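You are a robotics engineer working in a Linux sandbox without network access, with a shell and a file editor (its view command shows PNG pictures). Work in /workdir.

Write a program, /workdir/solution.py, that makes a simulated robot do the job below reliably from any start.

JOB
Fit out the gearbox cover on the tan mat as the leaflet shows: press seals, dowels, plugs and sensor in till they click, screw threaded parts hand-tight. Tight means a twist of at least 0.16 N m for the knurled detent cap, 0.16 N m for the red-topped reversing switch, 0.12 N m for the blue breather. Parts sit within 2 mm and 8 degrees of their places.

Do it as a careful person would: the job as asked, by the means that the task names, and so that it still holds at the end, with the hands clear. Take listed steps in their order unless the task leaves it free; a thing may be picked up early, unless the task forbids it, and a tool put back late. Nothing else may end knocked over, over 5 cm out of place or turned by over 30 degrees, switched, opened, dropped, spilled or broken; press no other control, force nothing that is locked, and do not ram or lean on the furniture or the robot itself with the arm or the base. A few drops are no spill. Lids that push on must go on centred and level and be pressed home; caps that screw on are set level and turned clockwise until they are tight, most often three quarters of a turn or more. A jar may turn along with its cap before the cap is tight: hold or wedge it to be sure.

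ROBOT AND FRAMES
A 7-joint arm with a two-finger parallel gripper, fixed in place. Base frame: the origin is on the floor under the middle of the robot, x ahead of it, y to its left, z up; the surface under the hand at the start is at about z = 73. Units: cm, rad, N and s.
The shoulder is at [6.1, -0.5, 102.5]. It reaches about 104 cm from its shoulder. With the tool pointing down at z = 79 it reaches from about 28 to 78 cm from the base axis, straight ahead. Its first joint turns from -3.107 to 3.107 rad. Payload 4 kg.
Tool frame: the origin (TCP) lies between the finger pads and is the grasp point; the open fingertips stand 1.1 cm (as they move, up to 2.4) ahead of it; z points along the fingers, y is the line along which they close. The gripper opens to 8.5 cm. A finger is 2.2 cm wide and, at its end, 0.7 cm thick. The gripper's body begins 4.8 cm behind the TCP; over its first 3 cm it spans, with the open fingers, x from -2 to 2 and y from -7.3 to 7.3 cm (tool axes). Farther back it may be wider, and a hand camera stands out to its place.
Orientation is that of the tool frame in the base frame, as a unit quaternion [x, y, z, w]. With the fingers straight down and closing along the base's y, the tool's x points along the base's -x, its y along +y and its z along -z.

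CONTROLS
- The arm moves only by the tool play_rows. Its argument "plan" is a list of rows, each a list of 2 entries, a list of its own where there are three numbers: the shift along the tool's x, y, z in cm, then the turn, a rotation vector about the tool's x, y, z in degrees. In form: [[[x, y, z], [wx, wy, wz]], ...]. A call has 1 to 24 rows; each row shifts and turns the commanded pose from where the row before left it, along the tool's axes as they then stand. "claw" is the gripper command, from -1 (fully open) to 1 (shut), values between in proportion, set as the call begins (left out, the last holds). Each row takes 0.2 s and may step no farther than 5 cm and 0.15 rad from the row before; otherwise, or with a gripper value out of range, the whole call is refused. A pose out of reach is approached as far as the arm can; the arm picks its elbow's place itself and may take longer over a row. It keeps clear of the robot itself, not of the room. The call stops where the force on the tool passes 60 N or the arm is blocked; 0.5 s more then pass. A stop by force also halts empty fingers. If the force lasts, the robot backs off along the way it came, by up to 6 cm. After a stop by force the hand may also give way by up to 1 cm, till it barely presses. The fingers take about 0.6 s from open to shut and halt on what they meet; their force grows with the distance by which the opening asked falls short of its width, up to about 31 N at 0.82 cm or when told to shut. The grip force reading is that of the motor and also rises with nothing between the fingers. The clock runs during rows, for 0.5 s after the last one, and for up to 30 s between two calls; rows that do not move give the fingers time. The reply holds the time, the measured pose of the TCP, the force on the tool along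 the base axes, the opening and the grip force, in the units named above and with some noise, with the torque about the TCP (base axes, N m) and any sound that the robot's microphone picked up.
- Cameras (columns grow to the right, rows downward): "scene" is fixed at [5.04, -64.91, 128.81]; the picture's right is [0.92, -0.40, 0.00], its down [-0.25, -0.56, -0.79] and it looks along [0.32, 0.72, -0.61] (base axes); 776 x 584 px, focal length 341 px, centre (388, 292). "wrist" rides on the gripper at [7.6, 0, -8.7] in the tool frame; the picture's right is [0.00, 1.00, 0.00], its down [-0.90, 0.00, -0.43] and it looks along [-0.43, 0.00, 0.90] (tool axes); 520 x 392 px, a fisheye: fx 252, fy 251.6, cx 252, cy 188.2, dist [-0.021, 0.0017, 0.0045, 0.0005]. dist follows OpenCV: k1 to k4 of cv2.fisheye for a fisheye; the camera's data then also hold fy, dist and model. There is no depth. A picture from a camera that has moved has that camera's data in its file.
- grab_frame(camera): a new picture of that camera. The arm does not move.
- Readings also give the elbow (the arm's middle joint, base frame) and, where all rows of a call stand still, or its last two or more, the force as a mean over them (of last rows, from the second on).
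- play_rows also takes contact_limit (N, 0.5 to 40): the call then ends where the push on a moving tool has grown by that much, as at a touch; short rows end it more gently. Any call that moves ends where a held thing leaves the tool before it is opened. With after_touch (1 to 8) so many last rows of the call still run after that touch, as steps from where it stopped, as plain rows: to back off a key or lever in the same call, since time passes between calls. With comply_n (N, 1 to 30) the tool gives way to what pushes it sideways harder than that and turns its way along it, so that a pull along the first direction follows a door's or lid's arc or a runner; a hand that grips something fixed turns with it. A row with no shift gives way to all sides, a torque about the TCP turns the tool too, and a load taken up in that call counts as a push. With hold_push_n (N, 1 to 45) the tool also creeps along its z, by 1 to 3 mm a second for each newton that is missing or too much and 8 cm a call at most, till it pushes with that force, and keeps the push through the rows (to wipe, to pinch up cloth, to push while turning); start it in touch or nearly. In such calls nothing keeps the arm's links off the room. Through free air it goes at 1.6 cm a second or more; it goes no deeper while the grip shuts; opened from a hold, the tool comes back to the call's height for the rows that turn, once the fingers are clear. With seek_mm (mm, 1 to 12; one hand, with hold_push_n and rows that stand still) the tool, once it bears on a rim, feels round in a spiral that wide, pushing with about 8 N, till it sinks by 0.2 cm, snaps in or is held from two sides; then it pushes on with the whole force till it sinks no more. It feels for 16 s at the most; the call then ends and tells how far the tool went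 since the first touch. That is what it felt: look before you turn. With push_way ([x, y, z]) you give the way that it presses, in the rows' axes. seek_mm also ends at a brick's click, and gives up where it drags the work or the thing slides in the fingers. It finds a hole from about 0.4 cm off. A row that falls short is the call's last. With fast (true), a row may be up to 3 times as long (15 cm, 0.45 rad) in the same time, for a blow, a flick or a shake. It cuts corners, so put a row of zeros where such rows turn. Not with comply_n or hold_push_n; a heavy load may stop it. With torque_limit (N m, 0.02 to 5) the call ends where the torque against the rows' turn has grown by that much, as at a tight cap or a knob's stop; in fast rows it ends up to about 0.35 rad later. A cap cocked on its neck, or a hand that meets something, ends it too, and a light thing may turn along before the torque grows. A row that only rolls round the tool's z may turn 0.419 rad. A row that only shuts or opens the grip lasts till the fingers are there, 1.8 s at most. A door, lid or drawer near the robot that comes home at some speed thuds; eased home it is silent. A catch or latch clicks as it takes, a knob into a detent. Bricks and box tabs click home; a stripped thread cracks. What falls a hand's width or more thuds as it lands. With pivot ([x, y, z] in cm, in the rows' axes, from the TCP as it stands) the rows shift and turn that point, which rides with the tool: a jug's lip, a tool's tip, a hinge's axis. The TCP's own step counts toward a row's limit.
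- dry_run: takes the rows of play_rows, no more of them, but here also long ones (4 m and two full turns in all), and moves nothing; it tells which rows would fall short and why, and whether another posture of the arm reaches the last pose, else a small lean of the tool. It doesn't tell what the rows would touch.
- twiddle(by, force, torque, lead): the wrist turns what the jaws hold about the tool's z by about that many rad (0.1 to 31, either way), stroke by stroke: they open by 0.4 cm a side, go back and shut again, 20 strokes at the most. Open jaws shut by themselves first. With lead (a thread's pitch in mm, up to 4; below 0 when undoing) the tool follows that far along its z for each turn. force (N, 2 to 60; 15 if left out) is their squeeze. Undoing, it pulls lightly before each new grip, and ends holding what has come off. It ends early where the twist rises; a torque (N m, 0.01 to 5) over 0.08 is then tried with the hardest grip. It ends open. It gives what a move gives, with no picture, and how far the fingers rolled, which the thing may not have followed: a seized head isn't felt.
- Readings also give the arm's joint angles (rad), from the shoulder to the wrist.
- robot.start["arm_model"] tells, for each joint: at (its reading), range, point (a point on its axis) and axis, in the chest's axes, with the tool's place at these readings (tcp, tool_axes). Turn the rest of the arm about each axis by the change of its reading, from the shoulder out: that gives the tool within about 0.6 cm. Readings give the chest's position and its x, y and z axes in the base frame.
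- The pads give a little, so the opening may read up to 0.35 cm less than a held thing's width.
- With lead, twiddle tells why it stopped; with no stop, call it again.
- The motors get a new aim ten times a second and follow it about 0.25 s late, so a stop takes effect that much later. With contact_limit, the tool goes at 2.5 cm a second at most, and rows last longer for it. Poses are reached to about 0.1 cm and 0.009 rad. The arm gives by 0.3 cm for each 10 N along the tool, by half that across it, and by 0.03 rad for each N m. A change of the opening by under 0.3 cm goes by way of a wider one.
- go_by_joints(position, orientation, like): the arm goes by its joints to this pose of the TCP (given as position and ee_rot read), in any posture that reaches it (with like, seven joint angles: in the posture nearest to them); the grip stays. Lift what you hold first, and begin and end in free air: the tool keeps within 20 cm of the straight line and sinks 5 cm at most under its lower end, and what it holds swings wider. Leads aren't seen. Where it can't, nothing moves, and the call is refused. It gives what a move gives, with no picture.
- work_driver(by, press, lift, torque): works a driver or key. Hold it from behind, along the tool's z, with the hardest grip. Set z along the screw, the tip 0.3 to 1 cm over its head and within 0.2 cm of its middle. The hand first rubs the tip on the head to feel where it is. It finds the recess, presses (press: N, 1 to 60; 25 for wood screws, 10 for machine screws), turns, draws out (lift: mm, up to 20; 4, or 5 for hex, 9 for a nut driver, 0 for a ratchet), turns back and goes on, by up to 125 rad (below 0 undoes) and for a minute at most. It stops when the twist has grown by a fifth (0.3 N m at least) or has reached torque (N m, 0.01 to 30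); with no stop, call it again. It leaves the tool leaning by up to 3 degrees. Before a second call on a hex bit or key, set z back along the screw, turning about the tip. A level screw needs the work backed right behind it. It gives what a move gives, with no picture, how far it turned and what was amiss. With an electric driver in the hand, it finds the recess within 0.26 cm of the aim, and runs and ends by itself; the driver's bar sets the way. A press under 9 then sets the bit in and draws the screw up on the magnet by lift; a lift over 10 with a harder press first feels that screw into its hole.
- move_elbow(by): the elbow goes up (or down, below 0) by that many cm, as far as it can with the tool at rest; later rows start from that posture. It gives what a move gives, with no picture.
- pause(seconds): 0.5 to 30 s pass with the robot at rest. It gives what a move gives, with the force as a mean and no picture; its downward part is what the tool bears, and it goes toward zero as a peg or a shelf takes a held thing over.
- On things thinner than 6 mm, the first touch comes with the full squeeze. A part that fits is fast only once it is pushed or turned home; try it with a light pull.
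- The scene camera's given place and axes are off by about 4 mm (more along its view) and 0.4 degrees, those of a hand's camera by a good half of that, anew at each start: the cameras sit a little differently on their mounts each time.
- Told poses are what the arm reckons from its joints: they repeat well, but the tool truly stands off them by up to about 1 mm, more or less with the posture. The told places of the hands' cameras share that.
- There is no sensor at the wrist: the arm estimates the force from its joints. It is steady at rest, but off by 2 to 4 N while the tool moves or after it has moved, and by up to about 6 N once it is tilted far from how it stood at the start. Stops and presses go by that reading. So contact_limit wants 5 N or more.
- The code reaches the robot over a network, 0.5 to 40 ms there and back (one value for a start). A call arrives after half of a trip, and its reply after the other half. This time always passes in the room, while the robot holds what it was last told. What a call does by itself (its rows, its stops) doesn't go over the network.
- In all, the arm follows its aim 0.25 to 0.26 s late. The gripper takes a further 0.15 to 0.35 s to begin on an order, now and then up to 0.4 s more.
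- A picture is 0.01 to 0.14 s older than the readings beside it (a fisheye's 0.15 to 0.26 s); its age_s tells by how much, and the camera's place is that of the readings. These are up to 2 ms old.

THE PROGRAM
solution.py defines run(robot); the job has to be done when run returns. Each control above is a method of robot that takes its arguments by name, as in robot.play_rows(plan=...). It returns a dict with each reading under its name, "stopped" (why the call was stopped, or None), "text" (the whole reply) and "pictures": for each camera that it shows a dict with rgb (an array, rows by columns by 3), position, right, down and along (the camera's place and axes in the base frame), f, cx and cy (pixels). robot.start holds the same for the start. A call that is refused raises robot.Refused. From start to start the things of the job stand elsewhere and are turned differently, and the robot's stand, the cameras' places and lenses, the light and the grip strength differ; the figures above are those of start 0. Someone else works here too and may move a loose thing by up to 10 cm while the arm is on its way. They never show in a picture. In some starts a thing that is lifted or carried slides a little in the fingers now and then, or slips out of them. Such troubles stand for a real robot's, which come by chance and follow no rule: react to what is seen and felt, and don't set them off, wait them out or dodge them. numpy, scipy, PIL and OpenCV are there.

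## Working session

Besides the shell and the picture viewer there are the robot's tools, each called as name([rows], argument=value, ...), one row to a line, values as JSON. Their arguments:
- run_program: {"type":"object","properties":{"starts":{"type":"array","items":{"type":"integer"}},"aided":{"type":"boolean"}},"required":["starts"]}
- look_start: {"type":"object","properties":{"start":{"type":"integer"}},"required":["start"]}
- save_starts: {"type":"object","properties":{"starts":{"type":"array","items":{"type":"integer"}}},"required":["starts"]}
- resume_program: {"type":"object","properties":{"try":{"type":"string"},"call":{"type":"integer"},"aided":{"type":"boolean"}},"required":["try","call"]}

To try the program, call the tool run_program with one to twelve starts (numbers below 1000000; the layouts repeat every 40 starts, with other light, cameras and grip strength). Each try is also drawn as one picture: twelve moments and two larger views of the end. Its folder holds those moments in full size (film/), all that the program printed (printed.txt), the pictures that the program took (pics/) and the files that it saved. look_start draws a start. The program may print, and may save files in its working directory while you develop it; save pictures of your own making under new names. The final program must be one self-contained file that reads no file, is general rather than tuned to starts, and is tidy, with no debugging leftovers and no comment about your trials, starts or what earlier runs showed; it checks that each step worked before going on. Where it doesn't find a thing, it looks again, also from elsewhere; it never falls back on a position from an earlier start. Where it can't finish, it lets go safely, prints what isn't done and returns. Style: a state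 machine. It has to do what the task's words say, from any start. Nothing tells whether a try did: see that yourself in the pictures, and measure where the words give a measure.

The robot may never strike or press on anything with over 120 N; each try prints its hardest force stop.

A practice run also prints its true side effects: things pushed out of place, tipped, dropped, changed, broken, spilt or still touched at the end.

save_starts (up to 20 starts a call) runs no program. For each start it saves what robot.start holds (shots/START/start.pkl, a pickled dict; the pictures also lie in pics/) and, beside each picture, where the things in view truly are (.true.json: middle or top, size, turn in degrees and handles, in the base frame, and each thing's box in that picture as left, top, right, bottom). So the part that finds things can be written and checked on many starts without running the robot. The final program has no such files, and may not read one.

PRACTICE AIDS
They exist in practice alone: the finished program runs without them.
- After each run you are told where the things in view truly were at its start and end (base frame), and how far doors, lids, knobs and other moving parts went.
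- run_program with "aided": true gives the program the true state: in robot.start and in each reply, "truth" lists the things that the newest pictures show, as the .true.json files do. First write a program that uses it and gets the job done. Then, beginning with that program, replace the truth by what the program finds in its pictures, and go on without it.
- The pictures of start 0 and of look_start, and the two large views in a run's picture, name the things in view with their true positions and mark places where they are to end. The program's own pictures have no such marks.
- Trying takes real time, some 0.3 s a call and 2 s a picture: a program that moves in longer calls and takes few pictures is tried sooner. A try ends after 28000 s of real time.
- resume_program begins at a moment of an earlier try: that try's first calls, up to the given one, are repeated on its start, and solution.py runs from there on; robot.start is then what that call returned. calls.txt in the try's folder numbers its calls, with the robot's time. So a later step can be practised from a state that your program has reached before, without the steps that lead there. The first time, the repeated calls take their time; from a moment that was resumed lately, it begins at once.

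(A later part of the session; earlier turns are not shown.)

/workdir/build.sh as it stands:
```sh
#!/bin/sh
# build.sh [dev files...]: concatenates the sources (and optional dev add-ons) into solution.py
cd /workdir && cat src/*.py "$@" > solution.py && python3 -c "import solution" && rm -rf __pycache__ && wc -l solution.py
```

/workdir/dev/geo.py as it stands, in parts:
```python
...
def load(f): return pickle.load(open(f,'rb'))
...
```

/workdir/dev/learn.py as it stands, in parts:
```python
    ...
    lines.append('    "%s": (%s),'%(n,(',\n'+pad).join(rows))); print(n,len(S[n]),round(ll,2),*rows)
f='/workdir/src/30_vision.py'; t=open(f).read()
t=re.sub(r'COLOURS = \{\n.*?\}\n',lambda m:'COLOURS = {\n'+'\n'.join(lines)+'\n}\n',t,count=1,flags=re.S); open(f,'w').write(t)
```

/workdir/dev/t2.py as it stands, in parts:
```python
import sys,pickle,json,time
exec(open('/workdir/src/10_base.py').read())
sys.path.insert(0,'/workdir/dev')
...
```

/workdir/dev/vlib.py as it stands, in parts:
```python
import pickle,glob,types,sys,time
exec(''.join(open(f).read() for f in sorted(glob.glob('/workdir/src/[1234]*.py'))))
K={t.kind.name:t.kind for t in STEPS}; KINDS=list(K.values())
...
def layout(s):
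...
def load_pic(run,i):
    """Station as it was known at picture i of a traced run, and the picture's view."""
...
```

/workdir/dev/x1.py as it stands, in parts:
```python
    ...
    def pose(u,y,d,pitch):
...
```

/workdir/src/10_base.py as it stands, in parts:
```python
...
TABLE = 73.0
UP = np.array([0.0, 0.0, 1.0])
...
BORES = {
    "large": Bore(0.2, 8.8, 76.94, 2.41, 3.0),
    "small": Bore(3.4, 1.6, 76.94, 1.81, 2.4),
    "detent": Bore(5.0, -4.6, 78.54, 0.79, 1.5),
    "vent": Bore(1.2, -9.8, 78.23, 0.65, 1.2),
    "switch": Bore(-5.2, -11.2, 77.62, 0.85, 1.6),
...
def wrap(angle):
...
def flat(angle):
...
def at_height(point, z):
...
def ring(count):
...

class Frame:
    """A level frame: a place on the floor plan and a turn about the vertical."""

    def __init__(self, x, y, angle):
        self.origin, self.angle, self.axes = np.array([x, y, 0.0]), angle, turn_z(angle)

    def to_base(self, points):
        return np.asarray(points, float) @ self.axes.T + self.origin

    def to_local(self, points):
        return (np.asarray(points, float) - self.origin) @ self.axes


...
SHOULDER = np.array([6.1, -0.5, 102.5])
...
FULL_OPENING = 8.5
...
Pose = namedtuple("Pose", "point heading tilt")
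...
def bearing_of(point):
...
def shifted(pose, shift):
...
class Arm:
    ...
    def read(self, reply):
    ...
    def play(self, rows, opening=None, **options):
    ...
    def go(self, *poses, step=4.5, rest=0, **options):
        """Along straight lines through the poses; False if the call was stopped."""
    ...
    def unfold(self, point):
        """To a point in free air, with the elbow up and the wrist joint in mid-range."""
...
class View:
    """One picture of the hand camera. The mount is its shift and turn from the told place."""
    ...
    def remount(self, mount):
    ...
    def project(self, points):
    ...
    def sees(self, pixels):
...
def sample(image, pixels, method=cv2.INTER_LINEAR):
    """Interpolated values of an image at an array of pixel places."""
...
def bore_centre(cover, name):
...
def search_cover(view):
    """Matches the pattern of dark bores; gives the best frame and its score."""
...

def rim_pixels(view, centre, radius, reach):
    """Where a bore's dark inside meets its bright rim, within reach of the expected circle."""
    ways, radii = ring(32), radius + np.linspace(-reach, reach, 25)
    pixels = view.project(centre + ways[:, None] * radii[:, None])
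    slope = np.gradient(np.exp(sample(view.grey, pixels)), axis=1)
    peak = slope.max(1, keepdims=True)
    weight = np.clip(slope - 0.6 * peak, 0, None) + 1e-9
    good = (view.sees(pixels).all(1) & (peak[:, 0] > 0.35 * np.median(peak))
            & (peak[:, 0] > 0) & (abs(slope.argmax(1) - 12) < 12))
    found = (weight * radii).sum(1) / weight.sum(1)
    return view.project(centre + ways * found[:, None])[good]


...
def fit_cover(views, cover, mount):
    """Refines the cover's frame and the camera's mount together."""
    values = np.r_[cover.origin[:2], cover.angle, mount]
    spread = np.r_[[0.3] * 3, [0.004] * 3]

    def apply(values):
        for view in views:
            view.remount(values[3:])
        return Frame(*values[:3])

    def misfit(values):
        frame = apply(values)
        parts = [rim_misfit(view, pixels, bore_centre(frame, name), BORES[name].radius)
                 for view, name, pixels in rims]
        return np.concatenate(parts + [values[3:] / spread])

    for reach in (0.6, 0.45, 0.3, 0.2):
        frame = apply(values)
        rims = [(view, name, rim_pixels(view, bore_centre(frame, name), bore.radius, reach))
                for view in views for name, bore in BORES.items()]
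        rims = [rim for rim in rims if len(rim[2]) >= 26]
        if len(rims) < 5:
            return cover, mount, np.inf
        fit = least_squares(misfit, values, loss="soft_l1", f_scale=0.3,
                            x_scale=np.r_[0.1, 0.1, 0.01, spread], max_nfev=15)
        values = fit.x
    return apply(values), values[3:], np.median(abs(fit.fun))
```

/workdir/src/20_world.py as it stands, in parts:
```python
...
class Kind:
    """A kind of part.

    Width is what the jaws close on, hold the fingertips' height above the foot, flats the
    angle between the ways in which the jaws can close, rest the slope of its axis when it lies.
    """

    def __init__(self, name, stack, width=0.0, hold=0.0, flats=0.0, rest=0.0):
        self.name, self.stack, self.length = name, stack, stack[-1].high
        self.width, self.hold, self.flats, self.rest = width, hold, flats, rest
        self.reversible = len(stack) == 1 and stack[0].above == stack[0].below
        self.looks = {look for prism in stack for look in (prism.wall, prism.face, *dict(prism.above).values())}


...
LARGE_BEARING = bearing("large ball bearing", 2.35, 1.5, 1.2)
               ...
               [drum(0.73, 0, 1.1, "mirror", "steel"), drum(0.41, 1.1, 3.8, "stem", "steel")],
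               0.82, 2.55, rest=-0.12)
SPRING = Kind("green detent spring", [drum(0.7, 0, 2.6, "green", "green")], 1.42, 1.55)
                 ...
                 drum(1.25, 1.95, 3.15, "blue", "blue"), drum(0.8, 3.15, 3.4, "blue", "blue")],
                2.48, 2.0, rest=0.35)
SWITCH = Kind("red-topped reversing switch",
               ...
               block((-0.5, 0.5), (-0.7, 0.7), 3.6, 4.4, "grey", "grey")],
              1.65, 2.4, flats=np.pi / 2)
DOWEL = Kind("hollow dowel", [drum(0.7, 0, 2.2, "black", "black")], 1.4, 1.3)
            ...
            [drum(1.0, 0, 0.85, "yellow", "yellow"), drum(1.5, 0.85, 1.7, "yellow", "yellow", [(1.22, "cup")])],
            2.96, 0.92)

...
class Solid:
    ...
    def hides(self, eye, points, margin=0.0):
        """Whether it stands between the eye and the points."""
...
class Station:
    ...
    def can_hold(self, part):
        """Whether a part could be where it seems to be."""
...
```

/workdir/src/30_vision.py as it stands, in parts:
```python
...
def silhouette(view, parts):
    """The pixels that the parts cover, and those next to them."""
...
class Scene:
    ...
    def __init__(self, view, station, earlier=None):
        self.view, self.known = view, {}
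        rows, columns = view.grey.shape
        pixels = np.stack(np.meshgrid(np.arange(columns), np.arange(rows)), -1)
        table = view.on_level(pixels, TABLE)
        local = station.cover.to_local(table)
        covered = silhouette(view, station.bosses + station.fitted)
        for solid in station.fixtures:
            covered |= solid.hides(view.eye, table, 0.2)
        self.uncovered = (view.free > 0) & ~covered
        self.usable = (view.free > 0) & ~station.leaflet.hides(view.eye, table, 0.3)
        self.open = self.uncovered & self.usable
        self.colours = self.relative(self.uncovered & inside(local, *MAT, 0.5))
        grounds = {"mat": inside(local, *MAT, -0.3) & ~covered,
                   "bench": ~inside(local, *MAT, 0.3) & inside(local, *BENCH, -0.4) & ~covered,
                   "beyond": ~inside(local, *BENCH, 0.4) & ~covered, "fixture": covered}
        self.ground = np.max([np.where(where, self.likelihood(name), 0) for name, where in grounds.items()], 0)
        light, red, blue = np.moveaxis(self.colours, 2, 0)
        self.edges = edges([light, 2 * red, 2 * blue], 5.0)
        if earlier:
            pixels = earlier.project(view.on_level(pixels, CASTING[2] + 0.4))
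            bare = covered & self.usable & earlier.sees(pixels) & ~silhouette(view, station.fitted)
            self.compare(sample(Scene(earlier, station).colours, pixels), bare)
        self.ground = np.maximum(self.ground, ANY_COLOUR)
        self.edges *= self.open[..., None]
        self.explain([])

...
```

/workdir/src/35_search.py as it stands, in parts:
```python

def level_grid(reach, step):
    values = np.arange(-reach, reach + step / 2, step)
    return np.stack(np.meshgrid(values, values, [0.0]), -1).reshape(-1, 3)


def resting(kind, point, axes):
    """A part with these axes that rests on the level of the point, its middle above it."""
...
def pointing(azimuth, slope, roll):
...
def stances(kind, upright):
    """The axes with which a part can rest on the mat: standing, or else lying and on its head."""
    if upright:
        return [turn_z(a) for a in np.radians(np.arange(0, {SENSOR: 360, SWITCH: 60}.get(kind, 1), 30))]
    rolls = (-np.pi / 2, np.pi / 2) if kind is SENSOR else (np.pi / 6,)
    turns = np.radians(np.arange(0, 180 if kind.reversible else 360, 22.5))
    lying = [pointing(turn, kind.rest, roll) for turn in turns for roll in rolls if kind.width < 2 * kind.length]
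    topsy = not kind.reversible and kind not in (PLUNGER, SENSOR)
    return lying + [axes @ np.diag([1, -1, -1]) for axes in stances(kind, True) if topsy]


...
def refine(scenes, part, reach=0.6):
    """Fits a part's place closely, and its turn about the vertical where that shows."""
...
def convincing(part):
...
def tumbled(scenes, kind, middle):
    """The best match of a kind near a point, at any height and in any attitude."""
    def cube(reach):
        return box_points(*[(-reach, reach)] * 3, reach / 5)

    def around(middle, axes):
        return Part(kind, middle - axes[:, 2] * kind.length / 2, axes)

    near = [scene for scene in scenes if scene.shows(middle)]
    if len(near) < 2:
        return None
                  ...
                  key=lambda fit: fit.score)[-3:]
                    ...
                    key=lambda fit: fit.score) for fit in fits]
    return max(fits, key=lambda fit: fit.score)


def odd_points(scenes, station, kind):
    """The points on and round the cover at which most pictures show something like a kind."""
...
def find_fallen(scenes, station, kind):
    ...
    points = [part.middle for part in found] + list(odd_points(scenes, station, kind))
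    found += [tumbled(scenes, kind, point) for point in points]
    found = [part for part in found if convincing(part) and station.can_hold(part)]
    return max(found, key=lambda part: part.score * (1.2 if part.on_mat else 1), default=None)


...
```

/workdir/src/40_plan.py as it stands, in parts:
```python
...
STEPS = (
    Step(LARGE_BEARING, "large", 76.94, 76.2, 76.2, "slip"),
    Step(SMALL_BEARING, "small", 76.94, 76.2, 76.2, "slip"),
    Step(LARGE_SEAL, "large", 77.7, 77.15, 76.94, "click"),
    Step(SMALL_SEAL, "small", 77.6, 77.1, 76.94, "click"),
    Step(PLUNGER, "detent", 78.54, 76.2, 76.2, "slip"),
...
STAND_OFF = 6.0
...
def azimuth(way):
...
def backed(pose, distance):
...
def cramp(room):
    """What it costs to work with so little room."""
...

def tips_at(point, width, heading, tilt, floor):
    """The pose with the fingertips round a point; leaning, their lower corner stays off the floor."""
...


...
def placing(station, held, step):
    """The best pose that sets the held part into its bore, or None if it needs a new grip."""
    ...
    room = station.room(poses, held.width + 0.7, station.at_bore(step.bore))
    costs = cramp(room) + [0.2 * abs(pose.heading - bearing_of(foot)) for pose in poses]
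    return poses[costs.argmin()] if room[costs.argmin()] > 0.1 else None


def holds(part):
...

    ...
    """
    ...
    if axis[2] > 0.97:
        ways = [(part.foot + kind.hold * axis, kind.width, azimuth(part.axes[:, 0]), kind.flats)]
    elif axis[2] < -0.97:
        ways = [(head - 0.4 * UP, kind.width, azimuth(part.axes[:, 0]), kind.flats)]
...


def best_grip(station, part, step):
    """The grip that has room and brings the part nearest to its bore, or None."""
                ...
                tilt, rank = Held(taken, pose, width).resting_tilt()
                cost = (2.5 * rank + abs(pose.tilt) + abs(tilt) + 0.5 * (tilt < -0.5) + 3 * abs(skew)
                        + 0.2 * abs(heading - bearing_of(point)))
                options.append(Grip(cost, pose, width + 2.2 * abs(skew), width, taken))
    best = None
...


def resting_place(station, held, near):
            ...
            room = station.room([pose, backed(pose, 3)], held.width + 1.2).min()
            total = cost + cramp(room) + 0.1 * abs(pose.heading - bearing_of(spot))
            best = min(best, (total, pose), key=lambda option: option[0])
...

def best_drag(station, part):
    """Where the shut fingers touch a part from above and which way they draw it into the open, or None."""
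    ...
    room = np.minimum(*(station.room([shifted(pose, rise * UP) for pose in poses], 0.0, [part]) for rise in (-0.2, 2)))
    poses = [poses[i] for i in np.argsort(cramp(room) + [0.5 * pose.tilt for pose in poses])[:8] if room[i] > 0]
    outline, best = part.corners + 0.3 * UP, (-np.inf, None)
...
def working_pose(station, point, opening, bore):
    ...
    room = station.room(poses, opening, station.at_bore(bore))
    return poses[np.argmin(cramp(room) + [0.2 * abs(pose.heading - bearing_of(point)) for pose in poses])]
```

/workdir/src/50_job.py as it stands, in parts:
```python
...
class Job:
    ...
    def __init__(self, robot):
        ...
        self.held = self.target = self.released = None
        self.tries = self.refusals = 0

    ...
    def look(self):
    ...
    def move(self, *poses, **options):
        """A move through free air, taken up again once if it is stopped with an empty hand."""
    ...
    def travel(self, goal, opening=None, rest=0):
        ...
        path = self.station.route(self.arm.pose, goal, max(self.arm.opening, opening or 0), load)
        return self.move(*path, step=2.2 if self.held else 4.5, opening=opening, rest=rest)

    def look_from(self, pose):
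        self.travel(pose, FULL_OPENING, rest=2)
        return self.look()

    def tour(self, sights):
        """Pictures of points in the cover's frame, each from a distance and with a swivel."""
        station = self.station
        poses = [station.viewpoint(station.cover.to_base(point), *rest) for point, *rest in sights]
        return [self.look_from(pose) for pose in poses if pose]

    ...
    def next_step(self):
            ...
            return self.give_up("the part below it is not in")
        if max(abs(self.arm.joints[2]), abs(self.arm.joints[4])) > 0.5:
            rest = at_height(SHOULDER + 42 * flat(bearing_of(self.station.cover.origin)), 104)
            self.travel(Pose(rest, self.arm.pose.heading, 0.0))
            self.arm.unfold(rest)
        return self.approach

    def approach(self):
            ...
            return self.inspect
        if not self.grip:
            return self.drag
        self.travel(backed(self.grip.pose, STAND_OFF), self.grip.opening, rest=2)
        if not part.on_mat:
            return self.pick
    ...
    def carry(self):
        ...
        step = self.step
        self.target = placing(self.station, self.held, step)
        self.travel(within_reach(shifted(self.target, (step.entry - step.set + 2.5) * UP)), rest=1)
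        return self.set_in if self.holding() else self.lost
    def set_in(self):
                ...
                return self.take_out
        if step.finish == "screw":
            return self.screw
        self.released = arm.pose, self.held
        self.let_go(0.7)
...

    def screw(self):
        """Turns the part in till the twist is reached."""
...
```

```bash
cd /workdir
python - <<'E'
import re
def sub(f,a,b,n=1):
    s=open(f).read(); assert s.count(a)>=1,(f,a); open(f,'w').write(s.replace(a,b) if n==0 else s.replace(a,b,n))
B,W,V,S,P,J=['src/'+x for x in ('10_base.py','20_world.py','30_vision.py','35_search.py','40_plan.py','50_job.py')]
# level_grid to base
sub(S,'''def level_grid(reach, step):
    values = np.arange(-reach, reach + step / 2, step)
    return np.stack(np.meshgrid(values, values, [0.0]), -1).reshape(-1, 3)


''','')
sub(B,'''class Frame:''','''def level_grid(reach, step):
    values = np.arange(-reach, reach + step / 2, step)
    return np.stack(np.meshgrid(values, values, [0.0]), -1).reshape(-1, 3)


class Frame:''')
sub(B,'''def rim_pixels(''','''def rim_shift(view, cover):
    """The level shift of the cover at which its rims stand out best in one picture."""
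    shifts, total = level_grid(1.8, 0.15), 0
    for name, bore in BORES.items():
        outer, inner = (view.project(bore_centre(cover, name) + shifts[:, None] + radius * ring(16))
                        for radius in (bore.radius + 0.2, bore.radius - 0.3))
        contrast = np.clip(sample(view.grey, outer) - sample(view.grey, inner), -0.3, 0.3)
        total = total + (contrast * view.sees(outer) * view.sees(inner)).sum(1)
    return shifts[total.argmax()]


def rim_pixels(''')
sub(B,'''    """Refines the cover's frame and the camera's mount together."""''','''    """Refines the cover's frame and the camera's mount together.

    Also gives how far the picture that agrees least would have the cover shifted.
    """''')
sub(B,'''    for reach in (0.6, 0.45, 0.3, 0.2):
        frame = apply(values)
        rims = [(view, name, rim_pixels(view, bore_centre(frame, name), bore.radius, reach))
                for view in views for name, bore in BORES.items()]
''','''    for reach in (0.45, 0.4, 0.3, 0.2):
        frame = apply(values)
        shifts = [rim_shift(view, frame) if reach > 0.35 else 0 for view in views]
        rims = [(view, name, rim_pixels(view, bore_centre(frame, name) + shift, bore.radius, reach))
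                for view, shift in zip(views, shifts) for name, bore in BORES.items()]
''')
sub(B,'''        fit = least_squares(misfit, values, loss="soft_l1", f_scale=0.3,
                            x_scale=np.r_[0.1, 0.1, 0.01, spread], max_nfev=15)
        values = fit.x
    return apply(values), values[3:], np.median(abs(fit.fun))''','''        values = least_squares(misfit, values, loss="soft_l1", f_scale=0.3,
                               x_scale=np.r_[0.1, 0.1, 0.01, spread], max_nfev=15).x
    frame = apply(values)
    facing = [view for view in views if np.linalg.norm((view.eye - frame.origin)[:2]) < 16]
    return frame, values[3:], max((np.linalg.norm(rim_shift(view, frame)) for view in facing), default=0.0)''')
E
cat > dev/ev_cover.py <<'E'
exec(open('/workdir/dev/vlib.py').read())
cv2.setNumThreads(1)
from multiprocessing import Pool
def one(r):
    d=pickle.load(open(r+'/data.pkl','rb')); d['D']=d['D'][:12]
    V=[View(x['pic'],types.SimpleNamespace(point=x['point'],axes=x['axes'],opening=x['opening'],pose=None),np.zeros(6)) for x in d['D']]
    tags=[x['tag'] for x in d['D']]; n=9 if 'runs/00' in r else (10 if 'runs/01' in r and int(r.split('runs/')[1][:3])<12 else 11)
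    old=Frame(*d['cover']); out=r[-12:]; rng=np.random.default_rng(0); res=[]
    for k in range(3):
        m0=np.zeros(6) if k==0 else np.r_[d['mount'][:3]+rng.normal(0,0.45,3),rng.normal(0,0.004,3)]
        V[0].remount(m0); c,_=search_cover(V[0]); t0=time.time()
        c,m,e=fit_cover(V[1:n],c,m0); res.append(np.r_[c.origin[:2],c.angle])
        out+=f' | d{(c.origin-old.origin)[:2].round(2)} {np.degrees(wrap(c.angle-old.angle)):.2f} e{e:.2f}'
    return out+f' {time.time()-t0:.1f}s m{m[:3].round(2)} faces {[round(np.linalg.norm((v.eye-c.origin)[:2])) for v in V[1:n]]}'
with Pool(2) as P:
    for o in P.imap(one,sorted(sum((glob.glob(f'/workdir/runs/{a}_start*') for a in sys.argv[1:]),[]))): print(o,flush=True)
E
export OMP_NUM_THREADS=1; python dev/ev_cover.py 010 011 012
```

```text
/010_start17 | d[-0.  0.] 0.01 e0.30 | d[-0.  0.] 0.01 e0.30 | d[-0.  0.] 0.01 e0.30 0.9s m[0.04 0.26 0.07] faces [2, 2, 2, 34, 28, 15, 28, 30, 31]
s/010_start3 | d[ 0. -0.] -0.02 e0.21 | d[ 0. -0.] -0.02 e0.21 | d[ 0. -0.] -0.02 e0.21 0.9s m[ 0.1   0.21 -0.53] faces [2, 2, 2, 34, 28, 15, 28, 32, 29]
s/010_start6 | d[ 0. -0.] 0.00 e0.21 | d[-0. -0.] 0.00 e0.21 | d[-0. -0.] 0.00 e0.21 0.9s m[-0.01 -0.18 -0.36] faces [2, 2, 2, 34, 28, 15, 28, 27, 33]
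/011_start13 | d[0. 0.] 0.01 e0.21 | d[0. 0.] 0.01 e0.21 | d[0. 0.] 0.01 e0.21 0.9s m[-0.15  0.22 -0.37] faces [2, 2, 2, 34, 28, 15, 28, 25, 29]
/011_start19 | d[-0.  0.] 0.00 e0.30 | d[ 0. -0.] -0.00 e0.30 | d[ 0. -0.] -0.00 e0.30 0.8s m[-0.16  0.15 -0.  ] faces [2, 2, 2, 34, 28, 15, 28, 27, 36]
/011_start22 | d[0. 0.] -0.01 e0.21 | d[0. 0.] -0.01 e0.21 | d[0. 0.] -0.01 e0.21 0.9s m[ 0.21  0.32 -0.04] faces [2, 2, 2, 34, 28, 15, 28, 29, 18]
/011_start28 | d[-0.  0.] 0.01 e0.21 | d[-0.  0.] 0.00 e0.21 | d[-0.  0.] 0.01 e0.21 0.9s m[ 0.05  0.05 -0.4 ] faces [2, 2, 2, 34, 28, 15, 28, 30, 43]
/011_start30 | d[ 0. -0.] -0.02 e0.21 | d[ 0. -0.] -0.01 e0.21 | d[ 0. -0.] -0.02 e0.21 0.8s m[-0.11 -0.05 -0.05] faces [2, 2, 2, 34, 28, 15, 28, 32, 29]
/011_start33 | d[ 0. -0.] -0.00 e0.30 | d[ 0. -0.] -0.01 e0.30 | d[ 0. -0.] -0.01 e0.30 0.9s m[-0.   0.1 -0. ] faces [2, 2, 2, 32, 28, 15, 28, 30, 26]
/011_start37 | d[-0.  0.] 0.01 e0.21 | d[-0.  0.] 0.01 e0.21 | d[-0.  0.] 0.01 e0.21 0.8s m[ 0.06 -0.04  0.16] faces [2, 2, 2, 32, 28, 15, 28, 30, 29]
/011_start39 | d[ 0. -0.] -0.01 e0.21 | d[ 0. -0.] -0.01 e0.21 | d[ 0. -0.] -0.01 e0.21 0.9s m[0.2  0.02 0.13] faces [2, 2, 2, 34, 28, 15, 28, 30, 20]
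s/011_start4 | d[-0. -0.] -0.00 e0.15 | d[-0.  0.] -0.00 e0.15 | d[-0. -0.] -0.00 e0.15 0.8s m[0.11 0.01 0.08] faces [2, 2, 2, 34, 28, 15, 28, 30, 42]
s/011_start9 | d[ 0. -0.] -0.00 e0.21 | d[0. 0.] -0.00 e0.21 | d[ 0. -0.] -0.00 e0.21 0.8s m[ 0.19  0.17 -0.3 ] faces [2, 2, 1, 34, 28, 15, 28, 32, 31]
/012_start10 | d[ 0.35 -0.51] -0.45 e0.21 | d[ 0.35 -0.51] -0.45 e0.21 | d[ 0.35 -0.51] -0.45 e0.21 1.0s m[ 0.19  0.35 -0.2 ] faces [7, 7, 2, 7, 7, 32, 28, 15, 28, 28]
/012_start13 | d[-0. -0.] 0.01 e0.30 | d[-0. -0.] 0.01 e0.21 | d[0. 0.] -0.01 e0.30 0.9s m[-0.2   0.28 -0.34] faces [7, 7, 2, 7, 7, 34, 28, 15, 28, 25]
/012_start19 | d[-0.  0.] 0.00 e0.21 | d[-0.  0.] -0.00 e0.21 | d[-0. -0.] 0.00 e0.21 1.0s m[-0.11  0.21 -0.01] faces [7, 7, 2, 7, 7, 34, 28, 15, 28, 27]
```

```bash
cd /workdir && cat > dev/ed.py <<'E'
def sub(f,a,b,n=1):
    s=open(f).read(); assert s.count(a)>=1,(f,a); assert n==0 or s.count(a)==1,('many',f,a); open(f,'w').write(s.replace(a,b))
B,W,V,S,P,J=['/workdir/src/'+x for x in ('10_base.py','20_world.py','30_vision.py','35_search.py','40_plan.py','50_job.py')]
E
python - <<'E'
exec(open('dev/ed.py').read())
sub(B,"contrast = np.clip(sample(view.grey, outer) - sample(view.grey, inner), -0.3, 0.3)","contrast = np.tanh((sample(view.grey, outer) - sample(view.grey, inner)) / 0.4)")
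sub(B,"for radius in (bore.radius + 0.2, bore.radius - 0.3))","for radius in (bore.radius + 0.15, bore.radius - 0.15))")
sub(B,"[:2]) < 16]","[:2]) < 12]")
# rests
sub(W,"angle between the ways in which the jaws can close, rest the slope of its axis when it lies.","angle between the ways in which the jaws can close, rests the slopes of its axis when it lies.")
sub(W,"flats=0.0, rest=0.0):","flats=0.0, rests=(0.0,)):")
sub(W,"self.flats, self.rest = width, hold, flats, rest","self.flats, self.rests = width, hold, flats, rests")
sub(W,"rest=-0.12)","rests=(-0.12,))")
sub(W,"rest=0.35)","rests=(0.0, 0.35))")
sub(W,"1.65, 2.4, flats=np.pi / 2)","1.65, 2.4, flats=np.pi / 2, rests=(-0.2, 0.23))")
sub(W,"2.96, 0.92)","2.96, 0.92, rests=(0.0, 0.53))")
sub(S,'''    lying = [pointing(turn, kind.rest, roll) for turn in turns for roll in rolls if kind.width < 2 * kind.length]
''','''    lying = [pointing(turn, slope, roll) for turn in turns for slope in kind.rests for roll in rolls
             if kind.width < 2 * kind.length]
''')
sub(S,'''    return max(fits, key=lambda fit: fit.score)


def odd_points''','''    fit = max(fits, key=lambda fit: fit.score)
    return refine(near, resting(kind, at_height(fit.middle, TABLE), fit.axes)) if fit.floor < TABLE + 0.4 else fit


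def odd_points''')
sub(S,'''    found += [tumbled(scenes, kind, point) for point in points]
    found = [part for part in found if convincing(part) and station.can_hold(part)]
    return max(found, key=lambda part: part.score * (1.2 if part.on_mat else 1), default=None)''','''    options = found + [tumbled(scenes, kind, point) for point in points]
    options = [part for part in options if convincing(part) and station.can_hold(part)]
    return max(options, key=lambda part: part.score * (1.15 if part in found else 1), default=None)''')
# phantoms
sub(V,'''        covered = silhouette(view, station.bosses + station.fitted)
''','''        covered = silhouette(view, station.bosses)
''')
sub(V,'''        self.uncovered = (view.free > 0) & ~covered
        self.usable = (view.free > 0) & ~station.leaflet.hides(view.eye, table, 0.3)
''','''        free = (view.free > 0) & ~silhouette(view, station.fitted)
        self.uncovered = free & ~covered
        self.usable = free & ~station.leaflet.hides(view.eye, table, 0.3)
''')
sub(V,''' & earlier.sees(pixels) & ~silhouette(view, station.fitted)''',''' & earlier.sees(pixels)''')
# twisted postures cost
sub(P,'''def tips_at(''','''def strain(pose):
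    """What it costs to swivel the hand, and to tilt it out of the arm's plane."""
    swivel = pose.heading - bearing_of(pose.point)
    return 0.2 * abs(swivel) + 0.8 * abs(pose.tilt * np.sin(swivel))


def tips_at(''')
sub(P,"    costs = cramp(room) + [0.2 * abs(pose.heading - bearing_of(foot)) for pose in poses]","    costs = cramp(room) + [strain(pose) for pose in poses]")
sub(P,'''                cost = (2.5 * rank + abs(pose.tilt) + abs(tilt) + 0.5 * (tilt < -0.5) + 3 * abs(skew)
                        + 0.2 * abs(heading - bearing_of(point)))
''','''                cost = 2.5 * rank + abs(pose.tilt) + abs(tilt) + 0.5 * (tilt < -0.5) + 3 * abs(skew) + strain(pose)
''')
sub(P,"total = cost + cramp(room) + 0.1 * abs(pose.heading - bearing_of(spot))","total = cost + cramp(room) + strain(pose)")
sub(P,"[0.5 * pose.tilt for pose in poses]","[0.5 * pose.tilt + strain(pose) for pose in poses]")
sub(P,"[0.2 * abs(pose.heading - bearing_of(point)) for pose in poses]","[strain(pose) for pose in poses]")
# posture
sub(J,'''        return self.move(*path, step=2.2 if self.held else 4.5, opening=opening, rest=rest)
''','''        self.move(*path, step=2.2 if self.held else 4.5, opening=opening, rest=rest)
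        return np.linalg.norm(self.arm.point - goal.point) < 1.5

    def straighten(self, slack):
        """Brings the arm back to its plain posture if its elbow or wrist has wandered farther than the slack."""
        arm = self.arm
        if max(abs(arm.joints[2]), abs(arm.joints[4]), 1.1 - arm.joints[5]) > slack:
            rest = at_height(SHOULDER + 42 * flat(bearing_of(self.station.cover.origin)), 104)
            self.travel(Pose(rest, arm.pose.heading, 0.0))
            arm.unfold(rest)
''')
sub(J,'''        self.travel(pose, FULL_OPENING, rest=2)
        return self.look()''','''        self.straighten(0.8)
        self.travel(pose, FULL_OPENING, rest=2)
        return self.look()''')
sub(J,'''        if max(abs(self.arm.joints[2]), abs(self.arm.joints[4])) > 0.5:
            rest = at_height(SHOULDER + 42 * flat(bearing_of(self.station.cover.origin)), 104)
            self.travel(Pose(rest, self.arm.pose.heading, 0.0))
            self.arm.unfold(rest)
''','')
sub(J,'''        if not self.grip:
            return self.drag
        self.travel(backed(self.grip.pose, STAND_OFF), self.grip.opening, rest=2)
''','''        self.straighten(0.5)
        if not self.grip:
            return self.drag
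        if not self.travel(backed(self.grip.pose, STAND_OFF), self.grip.opening, rest=2):
            self.straighten(0.0)
            return self.approach
''')
# thread start
sub(J,'''        if step.finish == "screw":
            return self.screw
''','''        if step.finish == "screw":
            return self.start_thread
''')
sub(J,'''    def screw(self):''','''    def start_thread(self):
        """Turns the part a little under a light push; a light pull tells whether its thread has caught."""
        arm = self.arm
        arm.play([[[0.0, 0.0, 0.0], [0.0, 0.0, 10.0]]] * 7, hold_push_n=6)
        height = arm.point[2]
        arm.go(shifted(arm.pose, 1.6 * UP), step=0.15, contact_limit=12)
        if arm.point[2] < height + 0.3:
            return self.screw
        self.tries += 1
        return self.set_in if self.tries % 3 else self.take_out

    def screw(self):''')
E
sed -i 's/k\.rest,/k.rests[-1],/' dev/vlib.py; export OMP_NUM_THREADS=1; ./build.sh dev/trace.py; python dev/ev_cover.py 011 012 | cut -c1-110; cat dev/ev_plan.py
```

```text
1794 solution.py
/011_start13 | d[0. 0.] 0.01 e0.00 | d[0. 0.] 0.01 e0.00 | d[0. 0.] 0.01 e0.00 0.9s m[-0.15  0.22 -0.37] faces
/011_start19 | d[ 0. -0.] -0.00 e0.00 | d[ 0. -0.] 0.00 e0.00 | d[-0. -0.] -0.00 e0.00 0.8s m[-0.16  0.15 -0. 
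/011_start22 | d[0. 0.] -0.01 e0.00 | d[0. 0.] -0.02 e0.00 | d[0. 0.] -0.01 e0.00 0.9s m[ 0.21  0.32 -0.04] fa
/011_start28 | d[-0.  0.] 0.01 e0.00 | d[-0. -0.] 0.00 e0.00 | d[-0.  0.] 0.01 e0.00 0.9s m[ 0.05  0.05 -0.4 ]
/011_start30 | d[0. 0.] -0.02 e0.00 | d[ 0. -0.] -0.01 e0.00 | d[0. 0.] -0.02 e0.00 0.8s m[-0.11 -0.06 -0.05] 
/011_start33 | d[ 0. -0.] -0.01 e0.00 | d[ 0. -0.] -0.01 e0.00 | d[ 0. -0.] -0.00 e0.00 0.8s m[-0.   0.1 -0. ]
/011_start37 | d[-0.  0.] 0.01 e0.00 | d[-0.  0.] 0.01 e0.00 | d[-0.  0.] 0.01 e0.00 0.8s m[ 0.06 -0.04  0.16]
/011_start39 | d[ 0. -0.] -0.01 e0.00 | d[ 0. -0.] -0.01 e0.00 | d[0. 0.] -0.01 e0.00 0.9s m[0.2  0.02 0.13] f
s/011_start4 | d[-0. -0.] -0.00 e0.00 | d[ 0. -0.] -0.00 e0.00 | d[ 0. -0.] -0.00 e0.00 0.9s m[0.11 0.01 0.08]
s/011_start9 | d[ 0. -0.] -0.00 e0.00 | d[0. 0.] -0.00 e0.00 | d[0. 0.] -0.00 e0.00 0.8s m[ 0.19  0.17 -0.3 ] 
/012_start10 | d[ 0.35 -0.51] -0.45 e0.00 | d[ 0.35 -0.51] -0.45 e0.00 | d[ 0.35 -0.51] -0.45 e0.00 0.9s m[ 0.
/012_start13 | d[ 0. -0.] -0.00 e0.00 | d[0. 0.] -0.01 e0.00 | d[-0. -0.] 0.01 e0.00 0.9s m[-0.2   0.28 -0.34]
/012_start19 | d[ 0. -0.] -0.00 e0.00 | d[-0. -0.] -0.00 e0.00 | d[-0. -0.] -0.00 e0.00 0.9s m[-0.1   0.21 -0.
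exec(open('/workdir/dev/vlib.py').read())
import json
from multiprocessing import Pool
def one(s):
    st=layout(s)
    if st is None: return f'{s} no cover'
    a=st.cover.angle
    out=[]; n=0; t0=time.time()
    for step in STEPS:
        c=[p for p in st.loose if p.kind is step.kind]
        if c:
            part=c[0]
            for it in range(5):
                g=best_grip(st,part,step)
                if g is None: out.append(f'  NO GRIP {step.kind.name} {st.cover.to_local(part.foot).round(1)}'); st.loose.remove(part); break
                room=st.room([g.pose,backed(g.pose,2),backed(g.pose,4)],g.opening,[part]).min()
                if room<0.6 or not part.standing: out.append(f'  {step.kind.name} {st.cover.to_local(part.foot).round(1)} room {room:.2f} play {g.opening-g.width:.1f} w {g.width} sw {np.degrees(g.pose.heading-bearing_of(part.foot)):.0f} tilt {np.degrees(g.pose.tilt):.0f} skew {np.degrees(wrap(azimuth(g.part.axes[:,1])-azimuth(part.axes[:,1]))):.0f}')
                st.loose.remove(part); h=Held(g.part,g.pose,g.width); pl=placing(st,h,step)
                if pl:
                    r=st.room([pl],step.kind.width+.7,st.at_bore(step.bore))[0]
                    if r<0.4 or abs(pl.tilt)>0.16: out.append(f'  place {step.kind.name} {step.bore} room {r:.2f} tilt {np.degrees(pl.tilt):.0f}')
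                    break
                rp=resting_place(st,h,part.foot); n+=1
                if rp is None: out.append('  NO REST'); break
                was=part; part=h.at(rp); r=st.room([rp],step.kind.width+1.2)[0]
                if r<0.6 or not was.standing: out.append(f'  rest {step.kind.name} {st.cover.to_local(part.foot).round(1)} room {r:.2f} tilt {np.degrees(rp.tilt):.0f} axis {part.axes[:,2].round(2)}')
                if abs(part.axes[2,2])<0.7: part=resting(part.kind,at_height(part.middle,TABLE),Rotation.from_euler('ZYZ',[azimuth(part.axes[:,2]),np.pi/2-part.kind.rest,0]).as_matrix())
                st.loose.append(part)
            else: out.append(f'  LOOP {step.kind.name} {step.bore}'); st.loose.remove(part)
        st.fitted.append(Part(step.kind,at_height(bore_centre(st.cover,step.bore),step.seat),turn_z(a+np.pi)))
    return '\n'.join([f'{s}: regrasps {n} {time.time()-t0:.0f}s']+out)
with Pool(2) as P:
    for o in P.imap(one,[int(a) for a in sys.argv[1:]] or range(40)): print(o,flush=True)
```

```bash
cd /workdir && python - <<'E'
exec(open('dev/ed.py').read())
sub(J,'''        self.tries += 1
        return self.set_in if self.tries % 3 else self.take_out
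''','''        self.offers += 1
        return self.set_in if self.offers < 3 else self.take_out
''')
sub(J,"self.tries = self.refusals = 0","self.tries = self.offers = self.refusals = 0")
sub(J,'''        self.target = placing(self.station, self.held, step)
''','''        self.target, self.offers = placing(self.station, self.held, step), 0
''')
sub(P,'''        ways = [(part.foot + kind.hold * axis, kind.width, azimuth(part.axes[:, 0]), kind.flats)]
''','''        heights = [kind.hold] if part.standing else [kind.hold, max(kind.hold, kind.length - 0.5)]
        ways = [(part.foot + height * axis, kind.width, azimuth(part.axes[:, 0]), kind.flats) for height in heights]
''')
E
sed -i 's/part.kind.rest,/part.kind.rests[-1],/' dev/ev_plan.py; export OMP_NUM_THREADS=1; ./build.sh dev/trace.py; timeout 550 python dev/ev_plan.py 2>&1 | grep -e "NO " -e LOOP -e Error -e regrasps | tr '\n' ';'
```

```text
1795 solution.py
0: regrasps 2 4s;1: regrasps 0 5s;2: regrasps 1 5s;3: regrasps 0 4s;4: regrasps 3 6s;5: regrasps 2 4s;6: regrasps 2 4s;7: regrasps 2 4s;8: regrasps 1 3s;9: regrasps 2 7s;11: regrasps 0 5s;12: regrasps 2 4s;13: regrasps 2 6s;14: regrasps 1 4s;15: regrasps 2 4s;16: regrasps 0 2s;17: regrasps 0 3s;18: regrasps 3 7s;19: regrasps 3 5s;20: regrasps 2 6s;22: regrasps 3 9s;23: regrasps 2 6s;24: regrasps 2 5s;25: regrasps 0 3s;28: regrasps 1 3s;29: regrasps 2 5s;30: regrasps 1 6s;31: regrasps 2 4s;32: regrasps 1 3s;33: regrasps 4 6s;34: regrasps 2 4s;35: regrasps 3 5s;36: regrasps 2 3s;37: regrasps 2 4s;  NO GRIP large ball bearing [16.7 23.9 73. ];39: regrasps 2 3s;
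```

```bash
cd /workdir && export OMP_NUM_THREADS=1 && cat > /tmp/a.py <<'E'
exec(open('/workdir/dev/vlib.py').read())
st,v=load_pic('011_start37',10); print(st.leaflet_place, layout(37).leaflet_place)
p=[p for p in st.loose if p.kind is LARGE_BEARING][0]; print(st.cover.to_local(p.foot))
g=best_grip(st,p,STEPS[0]); print(g and (g.cost,g.pose,g.opening))
print(best_drag(st,p))
E
python /tmp/a.py; grep -m3 "  part " runs/011_start37/log.txt
```

```text
(np.float64(11.891891891891891), np.float64(-2.3505154639175245), np.float64(0.03490658503988659), 21.0) (11.5, 0, 0, 21.0)
  part [49.51 69.21 73.  ] axis [0. 0. 1.] q 0.69 grip cost 2.78 w 4.7 open 5.4 tilt 30
  part [33.75 51.45 73.  ] axis [-0. -0.  1.] q 1.52 grip cost 0.00 w 4.7 open 6.2 tilt 0
  part [23.28 59.22 73.  ] axis [0. 0. 1.] q 1.58 grip cost 0.16 w 5.7 open 7.2 tilt 0
Traceback (most recent call last):
  File "/tmp/a.py", line 3, in <module>
    p=[p for p in st.loose if p.kind is LARGE_BEARING][0]; print(st.cover.to_local(p.foot))
      ~~~~~~~~~~~~~~~~~~~~~~~~~~~~~~~~~~~~~~~~~~~~~~~~^^^
IndexError: list index out of range
```

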